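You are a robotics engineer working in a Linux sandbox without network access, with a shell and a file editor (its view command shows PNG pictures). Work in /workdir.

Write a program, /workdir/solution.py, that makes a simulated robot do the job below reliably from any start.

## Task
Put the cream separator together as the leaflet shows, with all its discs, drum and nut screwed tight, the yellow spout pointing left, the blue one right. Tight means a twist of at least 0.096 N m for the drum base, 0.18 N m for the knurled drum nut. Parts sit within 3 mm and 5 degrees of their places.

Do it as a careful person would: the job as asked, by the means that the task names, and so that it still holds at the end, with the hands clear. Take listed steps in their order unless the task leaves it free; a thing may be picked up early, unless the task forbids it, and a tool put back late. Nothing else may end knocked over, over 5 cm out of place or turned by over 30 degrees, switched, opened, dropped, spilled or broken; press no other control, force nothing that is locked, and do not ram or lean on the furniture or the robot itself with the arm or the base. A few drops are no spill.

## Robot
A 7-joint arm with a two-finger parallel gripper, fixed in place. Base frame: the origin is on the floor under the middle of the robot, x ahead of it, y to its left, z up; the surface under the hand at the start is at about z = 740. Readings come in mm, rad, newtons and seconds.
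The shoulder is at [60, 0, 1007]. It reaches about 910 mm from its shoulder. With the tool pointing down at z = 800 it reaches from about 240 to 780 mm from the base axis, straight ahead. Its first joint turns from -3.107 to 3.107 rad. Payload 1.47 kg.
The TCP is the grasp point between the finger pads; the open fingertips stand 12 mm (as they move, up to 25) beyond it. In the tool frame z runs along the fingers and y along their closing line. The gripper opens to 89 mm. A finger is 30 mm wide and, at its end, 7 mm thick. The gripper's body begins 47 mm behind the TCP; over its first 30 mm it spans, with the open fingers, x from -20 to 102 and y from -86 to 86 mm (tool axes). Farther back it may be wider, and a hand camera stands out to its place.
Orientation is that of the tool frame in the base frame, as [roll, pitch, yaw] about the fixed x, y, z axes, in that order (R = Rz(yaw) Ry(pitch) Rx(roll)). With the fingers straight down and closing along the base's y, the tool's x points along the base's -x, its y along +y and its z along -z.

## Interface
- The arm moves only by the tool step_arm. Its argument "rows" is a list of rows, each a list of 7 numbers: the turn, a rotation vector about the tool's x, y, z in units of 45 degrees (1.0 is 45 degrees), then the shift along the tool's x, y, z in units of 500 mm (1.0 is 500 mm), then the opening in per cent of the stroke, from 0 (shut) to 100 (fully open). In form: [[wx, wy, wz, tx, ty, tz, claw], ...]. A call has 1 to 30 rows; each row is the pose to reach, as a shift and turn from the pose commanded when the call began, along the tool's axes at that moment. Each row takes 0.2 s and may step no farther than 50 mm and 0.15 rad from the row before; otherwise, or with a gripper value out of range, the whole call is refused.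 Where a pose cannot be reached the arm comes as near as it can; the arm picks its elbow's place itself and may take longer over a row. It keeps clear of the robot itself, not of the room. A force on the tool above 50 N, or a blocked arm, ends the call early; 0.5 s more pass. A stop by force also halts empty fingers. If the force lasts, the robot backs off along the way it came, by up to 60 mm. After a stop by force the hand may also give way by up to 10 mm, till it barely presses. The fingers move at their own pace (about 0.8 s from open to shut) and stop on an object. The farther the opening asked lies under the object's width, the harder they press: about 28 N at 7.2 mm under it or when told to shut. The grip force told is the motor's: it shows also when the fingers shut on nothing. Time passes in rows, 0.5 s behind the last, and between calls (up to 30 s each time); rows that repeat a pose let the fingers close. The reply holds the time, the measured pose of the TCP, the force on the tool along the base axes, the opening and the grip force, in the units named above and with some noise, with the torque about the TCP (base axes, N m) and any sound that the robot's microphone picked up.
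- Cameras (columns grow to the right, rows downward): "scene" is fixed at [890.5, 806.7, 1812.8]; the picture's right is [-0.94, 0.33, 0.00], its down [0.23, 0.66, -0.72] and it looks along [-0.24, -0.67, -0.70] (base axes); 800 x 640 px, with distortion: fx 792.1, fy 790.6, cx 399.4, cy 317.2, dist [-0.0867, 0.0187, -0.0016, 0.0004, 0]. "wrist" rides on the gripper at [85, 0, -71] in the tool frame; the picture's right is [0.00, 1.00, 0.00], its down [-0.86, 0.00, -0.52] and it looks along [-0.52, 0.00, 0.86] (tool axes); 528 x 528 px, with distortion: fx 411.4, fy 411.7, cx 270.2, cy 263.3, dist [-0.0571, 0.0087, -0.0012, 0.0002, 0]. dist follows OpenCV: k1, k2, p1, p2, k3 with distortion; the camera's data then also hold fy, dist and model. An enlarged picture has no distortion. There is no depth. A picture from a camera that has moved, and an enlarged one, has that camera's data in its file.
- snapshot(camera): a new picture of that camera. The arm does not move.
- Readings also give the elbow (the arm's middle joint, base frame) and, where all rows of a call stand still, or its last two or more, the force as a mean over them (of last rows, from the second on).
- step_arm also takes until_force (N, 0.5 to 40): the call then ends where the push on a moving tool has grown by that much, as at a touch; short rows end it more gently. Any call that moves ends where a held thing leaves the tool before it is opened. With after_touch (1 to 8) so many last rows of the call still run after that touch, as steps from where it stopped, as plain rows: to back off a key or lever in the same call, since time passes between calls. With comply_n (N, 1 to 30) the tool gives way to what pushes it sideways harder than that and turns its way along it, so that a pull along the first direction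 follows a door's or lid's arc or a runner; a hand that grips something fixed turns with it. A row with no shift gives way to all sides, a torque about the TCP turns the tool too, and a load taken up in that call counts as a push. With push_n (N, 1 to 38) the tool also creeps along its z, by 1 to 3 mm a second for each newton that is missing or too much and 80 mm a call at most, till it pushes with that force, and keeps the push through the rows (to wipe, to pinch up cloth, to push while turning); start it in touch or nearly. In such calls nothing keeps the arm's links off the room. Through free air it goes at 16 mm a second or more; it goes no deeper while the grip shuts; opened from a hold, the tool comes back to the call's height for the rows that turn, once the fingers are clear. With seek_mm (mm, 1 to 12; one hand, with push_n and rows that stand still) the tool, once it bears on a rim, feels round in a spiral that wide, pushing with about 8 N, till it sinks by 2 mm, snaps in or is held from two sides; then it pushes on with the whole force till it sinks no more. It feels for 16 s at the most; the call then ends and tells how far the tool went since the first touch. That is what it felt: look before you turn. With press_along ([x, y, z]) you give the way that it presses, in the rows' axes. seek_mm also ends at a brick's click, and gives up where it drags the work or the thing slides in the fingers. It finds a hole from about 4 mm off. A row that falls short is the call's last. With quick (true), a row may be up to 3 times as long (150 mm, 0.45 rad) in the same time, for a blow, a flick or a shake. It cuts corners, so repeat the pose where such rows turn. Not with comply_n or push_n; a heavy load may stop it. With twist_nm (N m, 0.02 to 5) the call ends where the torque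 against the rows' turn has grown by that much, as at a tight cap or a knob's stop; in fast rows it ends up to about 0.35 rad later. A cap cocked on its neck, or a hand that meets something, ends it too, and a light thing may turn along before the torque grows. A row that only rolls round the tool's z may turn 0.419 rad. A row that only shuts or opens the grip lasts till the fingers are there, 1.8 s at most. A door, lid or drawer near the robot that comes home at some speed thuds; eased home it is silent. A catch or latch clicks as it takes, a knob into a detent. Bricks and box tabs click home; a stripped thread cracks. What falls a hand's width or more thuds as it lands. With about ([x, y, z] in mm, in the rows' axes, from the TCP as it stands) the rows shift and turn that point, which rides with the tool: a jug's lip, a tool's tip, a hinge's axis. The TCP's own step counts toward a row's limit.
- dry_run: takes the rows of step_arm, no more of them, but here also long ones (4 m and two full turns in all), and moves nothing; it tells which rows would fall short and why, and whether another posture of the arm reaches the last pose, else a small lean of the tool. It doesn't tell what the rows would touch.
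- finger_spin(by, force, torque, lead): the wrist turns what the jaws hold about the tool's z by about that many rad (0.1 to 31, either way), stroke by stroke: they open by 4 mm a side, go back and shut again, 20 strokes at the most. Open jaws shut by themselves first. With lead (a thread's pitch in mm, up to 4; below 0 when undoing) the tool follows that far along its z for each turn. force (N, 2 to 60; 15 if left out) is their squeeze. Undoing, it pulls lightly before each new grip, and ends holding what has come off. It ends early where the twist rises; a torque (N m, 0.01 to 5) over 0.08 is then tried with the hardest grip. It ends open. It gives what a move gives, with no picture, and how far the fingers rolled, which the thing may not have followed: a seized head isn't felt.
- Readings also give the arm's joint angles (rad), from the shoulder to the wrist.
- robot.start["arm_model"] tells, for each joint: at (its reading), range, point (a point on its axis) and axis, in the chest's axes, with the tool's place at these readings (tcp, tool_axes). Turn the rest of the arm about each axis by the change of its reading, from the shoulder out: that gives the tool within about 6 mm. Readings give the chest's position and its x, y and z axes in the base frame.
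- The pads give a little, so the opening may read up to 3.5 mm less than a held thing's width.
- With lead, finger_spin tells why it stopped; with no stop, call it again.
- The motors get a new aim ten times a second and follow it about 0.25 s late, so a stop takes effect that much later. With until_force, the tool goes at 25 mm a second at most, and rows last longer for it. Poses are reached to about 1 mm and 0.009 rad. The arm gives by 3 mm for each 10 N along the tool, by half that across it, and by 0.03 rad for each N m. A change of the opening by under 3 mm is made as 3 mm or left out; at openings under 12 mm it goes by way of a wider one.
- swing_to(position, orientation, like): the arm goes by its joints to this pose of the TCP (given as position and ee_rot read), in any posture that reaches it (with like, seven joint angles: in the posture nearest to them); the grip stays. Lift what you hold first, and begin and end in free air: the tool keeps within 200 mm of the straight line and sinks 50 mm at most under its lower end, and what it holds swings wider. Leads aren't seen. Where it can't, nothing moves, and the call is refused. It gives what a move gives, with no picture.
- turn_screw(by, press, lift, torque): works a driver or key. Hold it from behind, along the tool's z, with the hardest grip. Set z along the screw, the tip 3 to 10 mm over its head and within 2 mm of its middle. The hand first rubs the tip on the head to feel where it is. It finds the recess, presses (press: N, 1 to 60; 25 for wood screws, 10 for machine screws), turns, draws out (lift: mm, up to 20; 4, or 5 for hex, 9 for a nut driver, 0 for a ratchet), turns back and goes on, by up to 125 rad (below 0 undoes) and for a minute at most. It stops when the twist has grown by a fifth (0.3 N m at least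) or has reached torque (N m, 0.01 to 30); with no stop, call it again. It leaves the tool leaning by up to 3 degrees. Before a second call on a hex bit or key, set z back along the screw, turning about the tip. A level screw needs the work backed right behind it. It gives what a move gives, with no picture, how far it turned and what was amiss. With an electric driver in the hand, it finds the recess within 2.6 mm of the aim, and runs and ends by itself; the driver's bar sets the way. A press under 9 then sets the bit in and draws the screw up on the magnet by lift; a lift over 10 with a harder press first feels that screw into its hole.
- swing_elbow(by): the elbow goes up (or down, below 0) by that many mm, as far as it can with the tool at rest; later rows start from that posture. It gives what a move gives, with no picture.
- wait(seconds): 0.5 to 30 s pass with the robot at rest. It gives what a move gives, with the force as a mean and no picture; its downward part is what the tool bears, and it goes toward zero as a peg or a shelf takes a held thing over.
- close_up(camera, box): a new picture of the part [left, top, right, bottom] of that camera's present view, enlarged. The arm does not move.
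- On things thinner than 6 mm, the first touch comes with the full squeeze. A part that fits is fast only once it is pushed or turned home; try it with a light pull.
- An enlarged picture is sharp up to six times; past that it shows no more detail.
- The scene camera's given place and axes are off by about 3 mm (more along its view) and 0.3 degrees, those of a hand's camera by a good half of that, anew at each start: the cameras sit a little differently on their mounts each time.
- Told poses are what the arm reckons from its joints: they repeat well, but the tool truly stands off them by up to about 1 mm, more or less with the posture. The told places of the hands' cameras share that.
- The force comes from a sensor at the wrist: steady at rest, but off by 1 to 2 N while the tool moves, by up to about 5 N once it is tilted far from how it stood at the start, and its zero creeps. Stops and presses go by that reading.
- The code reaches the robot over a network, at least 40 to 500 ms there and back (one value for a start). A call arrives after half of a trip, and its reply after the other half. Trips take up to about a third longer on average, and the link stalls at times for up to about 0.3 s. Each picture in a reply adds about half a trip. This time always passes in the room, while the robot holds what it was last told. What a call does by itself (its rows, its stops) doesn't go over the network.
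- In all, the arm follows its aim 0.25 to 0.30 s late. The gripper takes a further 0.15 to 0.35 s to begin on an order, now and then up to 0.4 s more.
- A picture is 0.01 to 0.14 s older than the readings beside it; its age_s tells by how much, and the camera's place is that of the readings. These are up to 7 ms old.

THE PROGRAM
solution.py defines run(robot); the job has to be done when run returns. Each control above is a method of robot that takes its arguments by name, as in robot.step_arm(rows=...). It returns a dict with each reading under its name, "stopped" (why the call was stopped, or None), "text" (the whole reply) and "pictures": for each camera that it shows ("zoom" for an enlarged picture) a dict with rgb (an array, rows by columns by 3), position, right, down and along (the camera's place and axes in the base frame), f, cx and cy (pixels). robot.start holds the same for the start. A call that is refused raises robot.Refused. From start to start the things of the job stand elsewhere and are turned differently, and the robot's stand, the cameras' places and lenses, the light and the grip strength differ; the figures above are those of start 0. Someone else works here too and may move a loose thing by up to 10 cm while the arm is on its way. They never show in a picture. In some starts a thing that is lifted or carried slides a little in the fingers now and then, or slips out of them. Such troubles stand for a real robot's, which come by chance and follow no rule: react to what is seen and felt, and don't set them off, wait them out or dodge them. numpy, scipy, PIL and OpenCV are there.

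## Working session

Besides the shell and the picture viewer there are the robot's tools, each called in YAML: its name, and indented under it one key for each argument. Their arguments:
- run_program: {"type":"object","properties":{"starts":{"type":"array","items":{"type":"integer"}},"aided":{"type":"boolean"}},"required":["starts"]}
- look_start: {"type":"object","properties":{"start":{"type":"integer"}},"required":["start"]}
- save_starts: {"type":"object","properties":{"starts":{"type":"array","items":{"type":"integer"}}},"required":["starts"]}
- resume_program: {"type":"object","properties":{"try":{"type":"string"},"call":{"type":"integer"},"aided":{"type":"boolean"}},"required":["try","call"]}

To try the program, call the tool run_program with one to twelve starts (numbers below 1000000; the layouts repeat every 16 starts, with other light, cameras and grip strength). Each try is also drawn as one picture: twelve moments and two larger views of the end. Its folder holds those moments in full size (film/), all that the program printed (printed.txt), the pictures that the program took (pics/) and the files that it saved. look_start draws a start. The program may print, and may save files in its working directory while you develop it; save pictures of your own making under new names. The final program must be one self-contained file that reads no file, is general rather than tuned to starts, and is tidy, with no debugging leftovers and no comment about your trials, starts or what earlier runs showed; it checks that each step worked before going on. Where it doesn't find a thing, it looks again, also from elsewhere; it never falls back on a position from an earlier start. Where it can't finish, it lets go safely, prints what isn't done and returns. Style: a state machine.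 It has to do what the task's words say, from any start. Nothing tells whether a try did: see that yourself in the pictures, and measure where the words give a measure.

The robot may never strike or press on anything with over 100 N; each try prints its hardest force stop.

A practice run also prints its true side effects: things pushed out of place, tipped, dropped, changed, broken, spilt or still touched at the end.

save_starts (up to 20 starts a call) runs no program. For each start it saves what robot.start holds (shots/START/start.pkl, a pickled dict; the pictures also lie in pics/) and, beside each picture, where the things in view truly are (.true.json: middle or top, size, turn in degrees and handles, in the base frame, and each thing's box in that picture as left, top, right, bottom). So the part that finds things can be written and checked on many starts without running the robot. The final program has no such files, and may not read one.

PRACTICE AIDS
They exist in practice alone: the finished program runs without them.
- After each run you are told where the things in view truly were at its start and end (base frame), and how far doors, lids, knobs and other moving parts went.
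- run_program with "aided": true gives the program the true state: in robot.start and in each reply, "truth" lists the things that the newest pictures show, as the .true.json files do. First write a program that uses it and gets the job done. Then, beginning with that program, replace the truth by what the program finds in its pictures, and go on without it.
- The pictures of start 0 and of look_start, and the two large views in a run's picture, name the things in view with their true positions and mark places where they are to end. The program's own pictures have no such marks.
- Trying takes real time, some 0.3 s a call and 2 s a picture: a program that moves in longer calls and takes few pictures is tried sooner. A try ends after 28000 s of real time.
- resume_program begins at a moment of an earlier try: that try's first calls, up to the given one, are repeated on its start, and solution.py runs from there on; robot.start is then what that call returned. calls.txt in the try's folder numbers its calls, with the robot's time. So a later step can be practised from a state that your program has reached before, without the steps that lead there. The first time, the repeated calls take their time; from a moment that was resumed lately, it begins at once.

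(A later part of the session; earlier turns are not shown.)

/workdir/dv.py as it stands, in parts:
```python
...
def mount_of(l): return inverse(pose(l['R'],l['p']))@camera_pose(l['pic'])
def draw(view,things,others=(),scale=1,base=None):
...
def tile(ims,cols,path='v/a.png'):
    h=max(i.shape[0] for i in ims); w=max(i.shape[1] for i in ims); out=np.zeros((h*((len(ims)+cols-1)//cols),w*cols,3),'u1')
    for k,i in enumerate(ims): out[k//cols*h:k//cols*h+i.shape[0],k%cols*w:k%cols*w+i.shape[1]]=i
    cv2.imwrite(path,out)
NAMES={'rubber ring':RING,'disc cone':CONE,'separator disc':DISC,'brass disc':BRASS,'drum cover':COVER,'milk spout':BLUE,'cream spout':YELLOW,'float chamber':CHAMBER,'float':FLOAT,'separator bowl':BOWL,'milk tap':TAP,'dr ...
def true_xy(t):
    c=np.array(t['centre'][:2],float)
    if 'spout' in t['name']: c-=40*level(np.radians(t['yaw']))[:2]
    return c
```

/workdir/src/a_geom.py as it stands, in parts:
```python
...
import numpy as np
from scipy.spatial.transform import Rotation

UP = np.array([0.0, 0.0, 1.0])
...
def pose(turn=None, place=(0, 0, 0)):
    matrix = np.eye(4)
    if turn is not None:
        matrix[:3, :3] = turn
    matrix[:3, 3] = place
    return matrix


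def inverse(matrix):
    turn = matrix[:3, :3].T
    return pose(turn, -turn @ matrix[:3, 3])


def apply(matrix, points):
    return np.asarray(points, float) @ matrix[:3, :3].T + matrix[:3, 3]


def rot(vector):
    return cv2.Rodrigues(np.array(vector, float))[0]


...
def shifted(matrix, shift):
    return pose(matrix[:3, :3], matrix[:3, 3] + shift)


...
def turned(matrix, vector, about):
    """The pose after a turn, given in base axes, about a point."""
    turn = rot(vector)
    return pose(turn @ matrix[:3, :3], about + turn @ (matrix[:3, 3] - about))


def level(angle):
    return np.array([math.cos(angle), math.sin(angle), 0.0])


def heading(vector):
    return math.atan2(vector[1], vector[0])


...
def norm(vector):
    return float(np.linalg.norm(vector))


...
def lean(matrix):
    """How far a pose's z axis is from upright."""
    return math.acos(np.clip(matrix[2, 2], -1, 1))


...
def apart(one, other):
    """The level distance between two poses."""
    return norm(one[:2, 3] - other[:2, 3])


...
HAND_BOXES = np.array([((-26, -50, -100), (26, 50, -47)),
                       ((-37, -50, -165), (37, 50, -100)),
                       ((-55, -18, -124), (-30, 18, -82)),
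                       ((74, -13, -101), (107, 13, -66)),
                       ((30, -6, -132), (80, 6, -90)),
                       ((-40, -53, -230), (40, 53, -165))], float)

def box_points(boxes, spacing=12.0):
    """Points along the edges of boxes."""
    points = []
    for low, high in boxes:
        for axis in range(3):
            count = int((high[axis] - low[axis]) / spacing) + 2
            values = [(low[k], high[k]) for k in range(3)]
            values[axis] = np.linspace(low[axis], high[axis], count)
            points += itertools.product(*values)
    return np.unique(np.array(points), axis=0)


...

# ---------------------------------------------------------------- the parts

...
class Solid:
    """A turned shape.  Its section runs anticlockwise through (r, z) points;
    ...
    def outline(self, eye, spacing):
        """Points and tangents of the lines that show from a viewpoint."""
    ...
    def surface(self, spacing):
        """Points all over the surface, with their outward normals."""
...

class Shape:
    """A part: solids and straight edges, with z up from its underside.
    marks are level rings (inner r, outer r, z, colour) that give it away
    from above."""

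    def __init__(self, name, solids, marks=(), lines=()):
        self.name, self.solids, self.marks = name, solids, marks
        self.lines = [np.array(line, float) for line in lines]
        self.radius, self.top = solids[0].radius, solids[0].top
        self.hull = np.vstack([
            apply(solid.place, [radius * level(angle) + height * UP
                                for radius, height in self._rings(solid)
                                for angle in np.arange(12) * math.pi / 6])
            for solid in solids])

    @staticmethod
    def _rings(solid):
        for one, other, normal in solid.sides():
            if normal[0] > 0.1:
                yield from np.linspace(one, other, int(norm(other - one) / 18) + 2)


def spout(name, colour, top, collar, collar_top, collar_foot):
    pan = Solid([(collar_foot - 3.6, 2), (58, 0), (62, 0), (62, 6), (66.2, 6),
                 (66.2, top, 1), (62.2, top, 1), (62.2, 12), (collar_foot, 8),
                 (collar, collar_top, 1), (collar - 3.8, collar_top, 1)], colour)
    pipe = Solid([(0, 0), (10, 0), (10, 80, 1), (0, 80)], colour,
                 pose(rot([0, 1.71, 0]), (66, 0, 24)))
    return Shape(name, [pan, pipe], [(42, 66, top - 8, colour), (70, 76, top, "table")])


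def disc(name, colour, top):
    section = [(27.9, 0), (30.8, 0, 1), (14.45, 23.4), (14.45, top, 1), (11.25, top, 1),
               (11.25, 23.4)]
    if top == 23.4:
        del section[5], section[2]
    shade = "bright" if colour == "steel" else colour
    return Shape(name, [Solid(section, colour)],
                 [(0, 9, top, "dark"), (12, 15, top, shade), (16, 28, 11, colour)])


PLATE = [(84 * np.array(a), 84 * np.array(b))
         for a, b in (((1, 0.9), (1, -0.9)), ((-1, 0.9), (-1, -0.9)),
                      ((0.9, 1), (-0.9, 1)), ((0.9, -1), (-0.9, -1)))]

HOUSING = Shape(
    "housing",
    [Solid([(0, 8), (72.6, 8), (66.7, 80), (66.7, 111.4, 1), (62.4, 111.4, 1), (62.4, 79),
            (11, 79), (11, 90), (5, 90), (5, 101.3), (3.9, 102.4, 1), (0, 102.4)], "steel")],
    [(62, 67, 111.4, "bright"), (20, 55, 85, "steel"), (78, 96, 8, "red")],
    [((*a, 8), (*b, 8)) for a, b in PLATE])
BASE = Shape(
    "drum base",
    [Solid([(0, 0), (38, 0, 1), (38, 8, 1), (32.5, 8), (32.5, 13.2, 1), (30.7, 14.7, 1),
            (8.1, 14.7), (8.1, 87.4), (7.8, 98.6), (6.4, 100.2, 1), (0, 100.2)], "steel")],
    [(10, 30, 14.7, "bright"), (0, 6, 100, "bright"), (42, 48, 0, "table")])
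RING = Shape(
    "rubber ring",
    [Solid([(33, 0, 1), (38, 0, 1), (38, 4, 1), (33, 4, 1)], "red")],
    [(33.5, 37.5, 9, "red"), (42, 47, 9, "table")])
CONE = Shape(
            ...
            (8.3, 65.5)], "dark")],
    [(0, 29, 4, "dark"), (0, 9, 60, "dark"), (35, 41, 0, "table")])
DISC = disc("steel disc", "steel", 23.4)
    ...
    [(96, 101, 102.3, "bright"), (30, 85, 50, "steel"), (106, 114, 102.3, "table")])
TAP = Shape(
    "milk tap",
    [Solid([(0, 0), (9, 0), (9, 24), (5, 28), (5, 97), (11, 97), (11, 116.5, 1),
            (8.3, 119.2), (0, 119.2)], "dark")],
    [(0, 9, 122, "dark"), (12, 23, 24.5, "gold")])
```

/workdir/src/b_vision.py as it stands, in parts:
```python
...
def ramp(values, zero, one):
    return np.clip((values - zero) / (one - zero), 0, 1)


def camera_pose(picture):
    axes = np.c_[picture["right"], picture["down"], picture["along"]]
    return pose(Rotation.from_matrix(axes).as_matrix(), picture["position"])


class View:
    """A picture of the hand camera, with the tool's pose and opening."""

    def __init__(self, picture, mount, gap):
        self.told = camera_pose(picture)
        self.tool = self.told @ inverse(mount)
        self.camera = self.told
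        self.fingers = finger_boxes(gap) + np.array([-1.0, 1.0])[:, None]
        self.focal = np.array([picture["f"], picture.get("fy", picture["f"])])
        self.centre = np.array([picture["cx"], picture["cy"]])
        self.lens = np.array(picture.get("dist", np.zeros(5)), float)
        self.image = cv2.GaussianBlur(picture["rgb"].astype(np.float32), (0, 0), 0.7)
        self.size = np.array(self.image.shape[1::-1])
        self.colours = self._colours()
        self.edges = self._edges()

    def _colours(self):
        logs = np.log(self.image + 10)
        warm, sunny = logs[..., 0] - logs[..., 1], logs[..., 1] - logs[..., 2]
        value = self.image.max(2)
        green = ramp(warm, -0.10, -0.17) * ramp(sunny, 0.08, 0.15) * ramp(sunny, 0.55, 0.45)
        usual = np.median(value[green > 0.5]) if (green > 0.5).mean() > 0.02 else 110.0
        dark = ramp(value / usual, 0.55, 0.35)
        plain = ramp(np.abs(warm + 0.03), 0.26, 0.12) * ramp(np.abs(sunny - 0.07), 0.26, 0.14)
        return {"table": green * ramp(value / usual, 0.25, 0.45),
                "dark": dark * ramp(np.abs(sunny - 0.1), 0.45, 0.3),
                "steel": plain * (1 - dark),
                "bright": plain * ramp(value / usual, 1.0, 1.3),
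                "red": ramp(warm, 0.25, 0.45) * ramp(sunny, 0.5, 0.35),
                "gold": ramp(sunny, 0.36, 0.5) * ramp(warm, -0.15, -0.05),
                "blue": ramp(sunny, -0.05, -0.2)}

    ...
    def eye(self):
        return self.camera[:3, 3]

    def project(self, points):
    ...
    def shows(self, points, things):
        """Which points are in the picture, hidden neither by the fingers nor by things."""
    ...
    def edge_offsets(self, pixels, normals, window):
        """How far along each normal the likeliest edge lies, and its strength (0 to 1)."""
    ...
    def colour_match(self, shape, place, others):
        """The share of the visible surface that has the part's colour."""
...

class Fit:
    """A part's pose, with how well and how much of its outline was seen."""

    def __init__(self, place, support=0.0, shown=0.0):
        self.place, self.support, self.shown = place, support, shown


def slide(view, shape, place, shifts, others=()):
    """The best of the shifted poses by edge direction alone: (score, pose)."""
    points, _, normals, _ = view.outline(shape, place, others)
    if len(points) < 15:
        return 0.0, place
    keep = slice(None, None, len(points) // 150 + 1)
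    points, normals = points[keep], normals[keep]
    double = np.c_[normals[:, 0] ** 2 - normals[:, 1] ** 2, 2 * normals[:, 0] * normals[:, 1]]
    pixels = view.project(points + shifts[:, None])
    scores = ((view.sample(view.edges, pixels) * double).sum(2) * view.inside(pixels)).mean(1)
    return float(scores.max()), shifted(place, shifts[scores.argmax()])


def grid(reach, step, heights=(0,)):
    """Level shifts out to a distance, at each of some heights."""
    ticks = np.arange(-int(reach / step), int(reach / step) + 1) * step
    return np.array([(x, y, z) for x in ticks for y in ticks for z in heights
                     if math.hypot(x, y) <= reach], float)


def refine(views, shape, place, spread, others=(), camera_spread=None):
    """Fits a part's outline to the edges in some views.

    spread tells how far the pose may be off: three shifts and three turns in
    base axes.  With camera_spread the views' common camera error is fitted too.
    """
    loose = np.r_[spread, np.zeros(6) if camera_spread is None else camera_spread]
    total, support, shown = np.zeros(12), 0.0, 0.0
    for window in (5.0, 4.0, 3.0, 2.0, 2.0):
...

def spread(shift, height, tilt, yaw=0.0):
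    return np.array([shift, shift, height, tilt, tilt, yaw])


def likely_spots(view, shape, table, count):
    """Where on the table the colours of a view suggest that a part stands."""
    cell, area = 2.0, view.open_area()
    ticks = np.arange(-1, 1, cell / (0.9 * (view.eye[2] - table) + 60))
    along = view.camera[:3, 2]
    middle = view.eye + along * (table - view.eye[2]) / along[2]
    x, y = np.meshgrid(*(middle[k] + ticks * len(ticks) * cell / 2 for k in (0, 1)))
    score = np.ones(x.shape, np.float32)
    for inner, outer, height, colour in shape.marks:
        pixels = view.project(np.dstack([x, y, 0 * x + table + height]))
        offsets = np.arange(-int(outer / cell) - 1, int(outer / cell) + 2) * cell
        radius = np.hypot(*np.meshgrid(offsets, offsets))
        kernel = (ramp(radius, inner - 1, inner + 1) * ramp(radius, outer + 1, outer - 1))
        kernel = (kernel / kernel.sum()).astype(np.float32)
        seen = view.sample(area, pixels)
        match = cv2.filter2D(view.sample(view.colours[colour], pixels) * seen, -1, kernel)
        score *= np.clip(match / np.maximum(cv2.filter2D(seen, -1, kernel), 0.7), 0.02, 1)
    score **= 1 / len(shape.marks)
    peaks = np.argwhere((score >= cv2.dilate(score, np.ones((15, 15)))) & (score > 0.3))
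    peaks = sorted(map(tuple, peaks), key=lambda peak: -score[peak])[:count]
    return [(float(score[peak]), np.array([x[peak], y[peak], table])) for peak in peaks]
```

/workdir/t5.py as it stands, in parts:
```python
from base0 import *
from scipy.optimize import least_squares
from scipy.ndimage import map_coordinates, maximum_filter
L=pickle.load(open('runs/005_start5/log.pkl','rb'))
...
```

View /workdir/v/a.png

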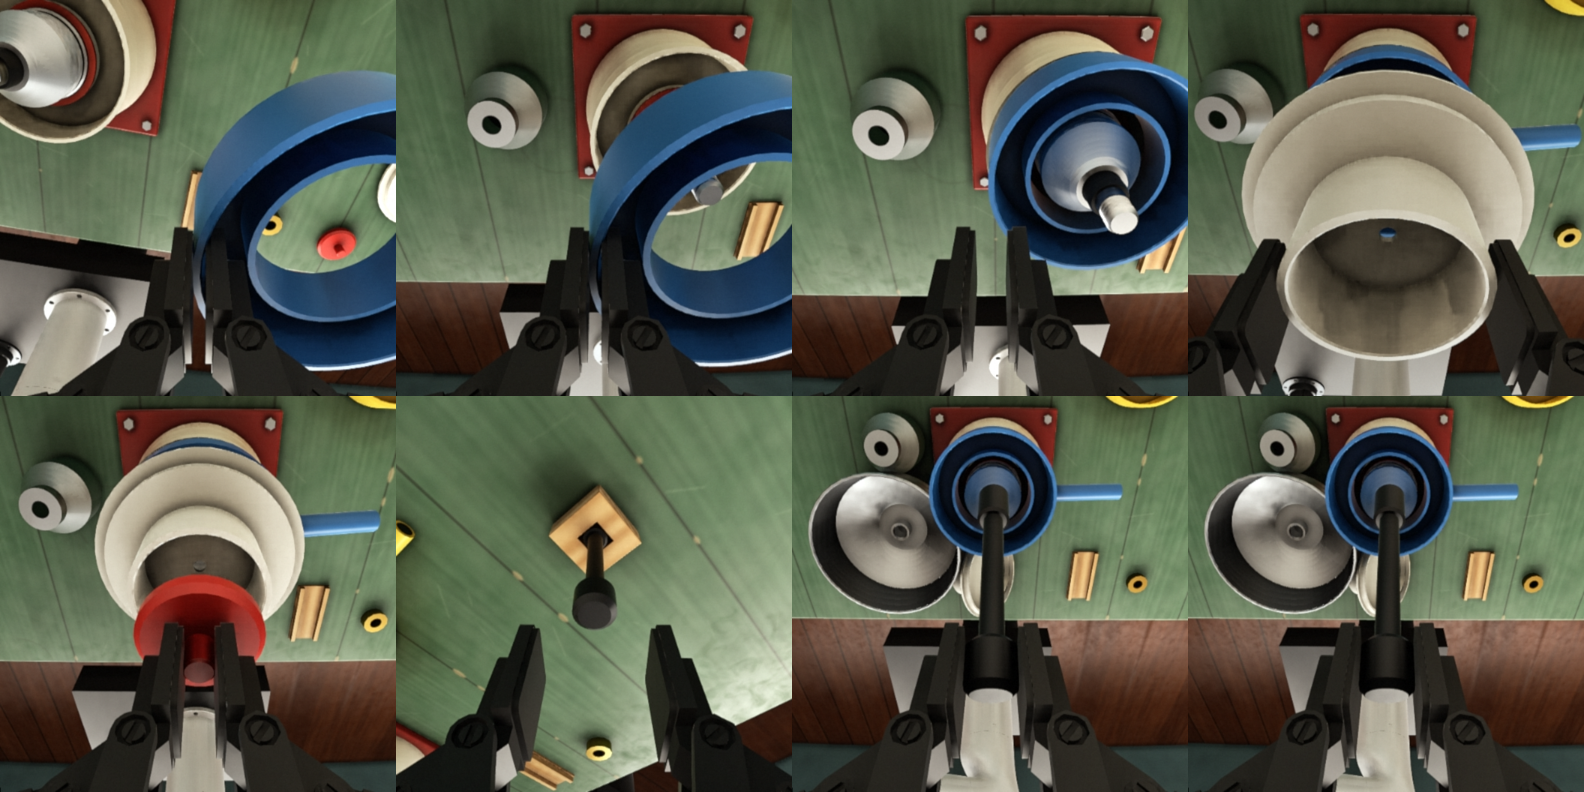

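```bash
cd /workdir
cd src && python3 - <<'EOF'
s=open('a_geom.py').read()
a=s.index('def box_points'); b=s.index('# ---------------------------------------------------------------- the parts')
s=s[:a]+'''def box_points(boxes, spacing):
    """Points on the faces of boxes."""
    points = []
    for low, high in boxes:
        ticks = [np.linspace(a, b, int((b - a) / spacing) + 2) for a, b in zip(low, high)]
        block = np.array(list(itertools.product(*ticks)))
        points.append(block[((block == low) | (block == high)).any(1)])
    return np.vstack(points)


HAND_POINTS = box_points(HAND_BOXES, 15.0)


'''+s[b:]
a=s.index('class Shape'); b=s.index('def disc(')
s=s[:a]+'''class Shape:
    """A part: solids and straight edges, with z up from its underside.

    marks: level rings (inner r, outer r, z, colour) that give it away from above.
    foot: the points of a plate or holder that stands on the table with it.
    stand: the height of its underside over the table, and by how much that and
    its tilt may differ.
    rolls: the two circles (r, z) that bear it when it lies on its side.
    """

    def __init__(self, name, solids, marks, lines=(), foot=None, stand=(0, 0.5, 0.003),
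                 rolls=None):
        self.name, self.solids, self.marks = name, solids, marks
        self.lines, self.stand, self.rolls = lines, stand, rolls
        self.radius, self.top = solids[0].radius, solids[0].top
        self.keyed = len(solids) > 1 or len(lines) > 0
        self.hull, self.cloud = (
            np.vstack([apply(solid.place, solid.surface(spacing)[0]) for solid in solids])
            for spacing in (max(5.0, self.radius / 5), 2.0))
        if foot is not None:
            self.cloud = np.vstack([self.cloud, foot])

    def lying(self, middle, yaw):
        """Its pose on its side, about a point of the table, the top toward yaw."""
        (low_r, low_z), (high_r, high_z) = self.rolls
        droop = math.atan2(low_r - high_r, high_z - low_z)
        height = low_r * math.cos(droop) + low_z * math.sin(droop)
        return pose(rot(yaw * UP) @ rot([0, math.pi / 2 + droop, 0]),
                    middle + height * UP - 0.3 * self.top * level(yaw))


def slab(half, height):
    return box_points([((-half, -half, height - 1), (half, half, height))], 2.0)


def spout(name, colour, top, collar, collar_top, collar_foot):
    pan = Solid([(collar_foot - 3.6, 2), (58, 0), (62, 0), (62, 6), (66.2, 6),
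                 (66.2, top, 1), (62.2, top, 1), (62.2, 12), (collar_foot, 8),
                 (collar, collar_top, 1), (collar - 3.8, collar_top, 1)], colour)
    pipe = Solid([(0, 0), (9, 0), (9, 79, 1), (0, 79)], colour,
                 pose(rot([0, 1.712, 0]), (66, 0, 22.4)))
    return Shape(name, [pan, pipe], [(42, 66, top - 8, colour), (70, 76, top, "table")])


'''+s[b:]
a=s.index('PLATE = ['); b=s.index('HOUSING = ')
s=s[:a]+'''PLATE_EDGES = [apply(pose(rot(k * math.pi / 2 * UP)), [(84, -75, 8), (84, 75, 8)])
               for k in range(4)]

'''+s[b:]
s=s.replace('''    [((*a, 8), (*b, 8)) for a, b in PLATE])''','''    lines=PLATE_EDGES, foot=slab(84, 12.5))''')
s=s.replace('''(42, 48, 0, "table")])''','''(42, 48, 0, "table")],
    rolls=((38, 8), (7.8, 98.6)))''')
s=s.replace('''(42, 47, 9, "table")])''','''(42, 47, 9, "table")],
    stand=(6, 6, 0.15))''')
s=s.replace('''(35, 41, 0, "table")])''','''(35, 41, 0, "table")],
    rolls=((30.8, 0), (11.1, 64)))''')
s=s[:s.index('TAP = Shape(')]+'''TAP = Shape(
    "milk tap",
    [Solid([(0, 0), (8.7, 0), (8.7, 21), (5, 23), (5, 96.5), (11, 98.5), (11, 116.5, 1),
            (8.3, 119.2, 1), (0, 119.2)], "dark")],
    [(0, 9, 122, "dark"), (0, 4, 70, "dark"), (13, 23, 24.5, "gold")],
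    foot=slab(30, 19), stand=(5.4, 1, 0.03), rolls=((8.7, 0), (11, 98.5)))
'''
open('a_geom.py','w').write(s)

s=open('b_vision.py').read()
s=s.replace('''                "blue": ramp(sunny, -0.05, -0.2)}''','''                "blue": ramp(sunny, -0.05, -0.2),
                "other": 1 - green * ramp(value / usual, 0.25, 0.45)}''')
s=s.replace('''    def __init__(self, picture, mount, gap):
        self.told = camera_pose(picture)
        self.tool = self.told @ inverse(mount)
        self.camera = self.told
''','''    def __init__(self, picture, mount, correction, gap):
        self.told = camera_pose(picture)
        self.tool = self.told @ inverse(mount)
        self.camera = self.told @ correction
''')
a=s.index('class Fit'); b=s.index('def slide(')
s=s[:a]+'''class Fit:
    """A part's pose.  support: the share of its outline that lies on edges;
    shown: the share that was in sight; matches: the edge points that it rests on."""

    def __init__(self, shape, place, support=0.0, shown=0.0, matches=()):
        self.shape, self.place = shape, place
        self.support, self.shown, self.matches = support, shown, matches

    @property
    def thing(self):
        return self.shape, self.place

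    @property
    def good(self):
        return self.support > 0.5 and self.shown > 0.15


'''+s[b:]
a=s.index('def refine('); b=s.index('def spread(')
s=s[:a]+'''def refine(views, shape, place, loose, others=()):
    """Fits a part's outline to the edges in some views.  loose tells how far the
    pose may be off: three shifts and three turns, in base axes."""
    total, fit = np.zeros(6), Fit(shape, place)
    for window in (5.0, 4.0, 3.0, 2.0, 2.0):
        normal, pull = np.eye(6), -total / np.maximum(loose, 1e-9)
        hits, shares, matches = [], [], []
        for view in views:
            points, pixels, normals, share = view.outline(shape, place, others)
            if len(points) < 15:
                continue
            offsets, strength = view.edge_offsets(pixels, normals, window)
            slope = np.stack([((view.project(points + 0.1 * axis) - pixels) * normals).sum(1)
                              for axis in np.eye(3)], 1) / 0.1
            rates = np.c_[slope, np.cross(points - place[:3, 3], slope)] * loose
            weights = strength / (1 + (offsets / (0.35 * window)) ** 2)
            weights *= min(1.0, 40 / len(points)) / 0.5 ** 2
            normal += rates.T @ (rates * weights[:, None])
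            pull += rates.T @ (weights * offsets)
            hits.append(strength * ramp(np.abs(offsets), 1.8, 0.9))
            shares.append(share)
            matches.append((view, apply(inverse(place), points),
                            pixels + offsets[:, None] * normals, normals, weights))
        if not hits:
            break
        step = np.linalg.solve(normal, pull) * loose
        total += step
        place = shifted(turned(place, step[3:], place[:3, 3]), step[:3])
        fit = Fit(shape, place, float(np.concatenate(hits).mean()), max(shares), matches)
    return fit


def locate(view, shape, place, shifts, loose, others=()):
    """Looks for a part among shifted poses and fits it there."""
    return refine([view], shape, slide(view, shape, place, shifts, others)[1], loose, others)


'''+s[b:]
s=s.replace('def likely_spots(view, shape, table, count):','def likely_spots(view, marks, table, count):').replace('in shape.marks:','in marks:').replace('1 / len(shape.marks)','1 / len(marks)')
s+='''

def spun(view, shape, poses, shifts, others):
    """The best of some poses, each with its best shift."""
    return max((slide(view, shape, place, shifts, others) for place in poses),
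               key=lambda scored: scored[0])[1]


def looseness(shape, place):
    """How far the pose of a part on the table may be off."""
    if lean(place) > 1:
        return spread(3, 1, 0.02, 0.1)
    return spread(3, *shape.stand[1:], 0.1 if shape.keyed else 0)


def standing_fits(view, shape, table, others):
    """Scored fits of a part that stands on the table."""
    for mark, spot in likely_spots(view, shape.marks, table, 10 if shape is DISC else 3):
        if mark < 0.45:
            continue
        place = pose(None, spot + shape.stand[0] * UP)
        place = slide(view, Shape.body(shape), place, grid(8, 1.5), others)[1]
        if shape.keyed:
            place = spun(view, shape, [place @ pose(rot(yaw * UP))
                                       for yaw in np.radians(np.arange(0, 360, 4))],
                         grid(0, 1), others)
        fit = refine([view], shape, place, looseness(shape, place), others)
        colour = view.colour_match(shape, fit.place, others)
        if fit.support > 0.5 and fit.shown > 0.45 and colour > 0.4:
            yield fit.support * (mark * colour * fit.shown) ** 0.5, fit


def lying_fits(view, shape, table, others):
    """Scored fits of a part that lies on its side."""
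    spots = [spot for _, spot in likely_spots(
        view, [(0, 16, 20, "other"), (0, 16, 20, shape.solids[0].colour), (60, 80, 0, "table")],
        table, 30)]
    spots = [spot for spot in spots
             if view.shows(spot[None] + 15 * UP, others)[0]
             and all(norm(spot[:2] - place[:2, 3]) > other.radius + 8 for other, place in others)]
    for spot in spots[:4]:
        place = spun(view, shape, [shape.lying(spot, yaw)
                                   for yaw in np.radians(np.arange(0, 360, 10))],
                     grid(45, 2.5), others)
        fit = refine([view], shape, place, looseness(shape, place), others)
        if fit.support > 0.55 and fit.shown > 0.6:
            yield fit.support * fit.shown ** 0.5, fit


def detect(views, wanted, table, fixed, finder=standing_fits):
    """The parts that some views show on the table.  wanted tells how many of each
    shape there can be; fixed are things whose places are known."""
    scored = [found for view in views for shape in wanted
              for found in finder(view, shape, table, fixed)]
    scored.sort(key=lambda found: -found[0] - 0.3 * (found[1].shape.radius > 60))
    things = []
    for _, fit in scored:
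        known = [*fixed, *things]
        if sum(shape is fit.shape for shape, _ in things) >= wanted[fit.shape]:
            continue
        if any(apart(place, fit.place) < 0.8 * (shape.radius + fit.shape.radius)
               for shape, place in known if lean(fit.place) < 1):
            continue
        if fit.matches[0][0].outline(*fit.thing, known)[3] > 0.4:
            things.append(refine(views, *fit.thing, looseness(*fit.thing), known).thing)
    return things


def calibrate(fits, rim_height):
    """The camera's error on its mount and the housing's pose, from fits of the housing
    in many views and the height at which the fingers touched its rim."""
    first = fits[0].place
    start = pose(rot(heading(first[:3, 0]) * UP),
                 [*first[:2, 3], rim_height - HOUSING.top])
    matches = [match for fit in fits for match in fit.matches]
    loose = np.r_[2, 2, 2, 0.004, 0.004, 0.004, 5, 5, 0.2, 0.05, np.full(3 * len(matches), 0.3)]

    def unpack(scaled):
        values = scaled * loose
        housing = shifted(start @ pose(rot(values[9] * UP)), values[6:9])
        return pose(rot(values[3:6]), values[:3]), housing, values[10:].reshape(-1, 3)

    def errors(scaled):
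        correction, housing, sags = unpack(scaled)
        parts = [scaled]
        for (view, points, pixels, normals, weights), sag in zip(matches, sags):
            view.camera = view.told @ correction
            misses = view.project(apply(housing, points) + sag) - pixels
            parts.append((misses * normals).sum(1) * np.sqrt(weights))
        return np.concatenate(parts)

    return unpack(least_squares(errors, np.zeros(len(loose))).x)[:2]
'''
s=s.replace('Shape.body(shape)','shape.body')
open('b_vision.py','w').write(s)
s=open('a_geom.py').read()
s=s.replace('from scipy.spatial','from scipy.optimize import least_squares\nfrom scipy.spatial')
s=s.replace('''        self.hull, self.cloud = (''','''        self.body = Shape(name, solids[:1], marks) if self.keyed else self
        self.hull, self.cloud = (''')
open('a_geom.py','w').write(s)
EOF
cd .. && cat > t10.py <<'EOF'
exec(open('dv.py').read())
ALL={s:(7 if s is DISC else 1) for s in NAMES.values()}
ims=[]
for n in [int(a) for a in sys.argv[1:]]:
    L=pickle.load(open(f'runs/017_start{n}/log.pkl','rb')); M=mount_of(L[0])
    TT=[t for l in L for t in l['truth'] if t['name'] in NAMES]
    t0=time.time(); V=[View(l['pic'],M,pose(),l['gap']) for l in L]
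    H=detect(V,{HOUSING:1},740,[]); t1=time.time()
    T=detect(V,ALL,740,H); t2=time.time()
    miss={s:1 for s in ALL if s.rolls and not any(x is s for x,_ in T)}
    T+=detect(V,miss,740,H+T,lying_fits); t3=time.time()
    o=[]
    for sh,pl in H+T:
        d=[np.linalg.norm(true_xy(t)-pl[:2,3]) for t in TT if NAMES[t['name']] is sh]
        o.append('%s %s'%(sh.name.split()[-1],'%.0f'%min(d) if d else '(%.0f,%.0f)'%tuple(pl[:2,3]))+(' y%.0f'%np.degrees(heading(pl[:3,0])) if sh.keyed else '')+(' lean%.0f z%.0f'%(np.degrees(lean(pl)),pl[2,3]) if lean(pl)>.03 or sh is RING else ''))
    print(n,len(T),'%.0f %.0f %.0f s'%(t1-t0,t2-t1,t3-t2),'; '.join(o))
    for v in V:
        b=[t for t in T if t[0] is BASE]
        if b and v.outline(*b[0],[])[3]>.9: ims.append(draw(v,H+T)); break
if ims: tile(ims,3)
EOF
python3 t10.py 0 1 2 3 6 9
```

```text
0 19 1 10 9 s housing (417,-288) y-45; spout 1 y-139; spout 2 y-148; bowl 3; chamber 1; cone 1; nut (123,-331); disc 4; disc 2; disc 3; disc 3; ring 1 lean1 z754; disc 2; disc 2; disc 4; float 1; cover 2; disc 2; tap (140,-637); base (416,-69) lean108 z781
1 19 2 10 0 s housing (598,-109) y0; spout 0 y-100; bowl 1; spout 1 y-96; chamber 1; ring 2 lean7 z736; cover 2; nut (444,-440); base (409,52); cone 2; disc 1; disc 2; disc 2; disc 1; disc 2; disc 2; float 1; disc 2; disc 2; tap (645,-552) lean2 z746
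2 19 1 10 10 s housing (601,39) y-0; spout 3 y-95; bowl 1; chamber 2; float 2; nut (439,-216); disc 3; cover 2; ring 2 lean1 z748; spout 4 y-92; cone 2; disc 2; disc 2; disc 2; disc 2; disc 3; disc 2; disc 2; tap (650,-408); base (383,226) lean108 z777
3 19 1 9 10 s housing (548,42) y0; spout 1 y-88; spout 1 y-93; bowl 2; chamber 1; ring 1 lean3 z748; cone 2; nut (374,-204); disc 2; float 1; disc 2; disc 2; disc 2; disc 2; cover 2; disc 1; disc 2; disc 2; tap (598,-398) lean3 z746; base (415,-38) lean108 z775
6 19 1 11 10 s housing (500,-10) y-180; bowl 3; spout 1 y-96; spout 1 y-94; chamber 2; disc 3; float 1; disc 2; disc 2; cone 2; disc 2; disc 2; disc 2; cover 2; nut (277,-250); disc 2; disc 2; ring 1 lean2 z749; tap (551,-455); base (501,112) lean108 z778
9 19 1 12 10 s housing (550,-12) y-2; spout 2 y-88; spout 2 y-97; bowl 4; chamber 1; float 3; ring 1 lean8 z741; disc 3; nut (366,-245); disc 4; cover 3; disc 3; cone 3; disc 4; disc 3; disc 3; disc 4; disc 3; tap (599,-460); base (345,148) lean108 z776
```

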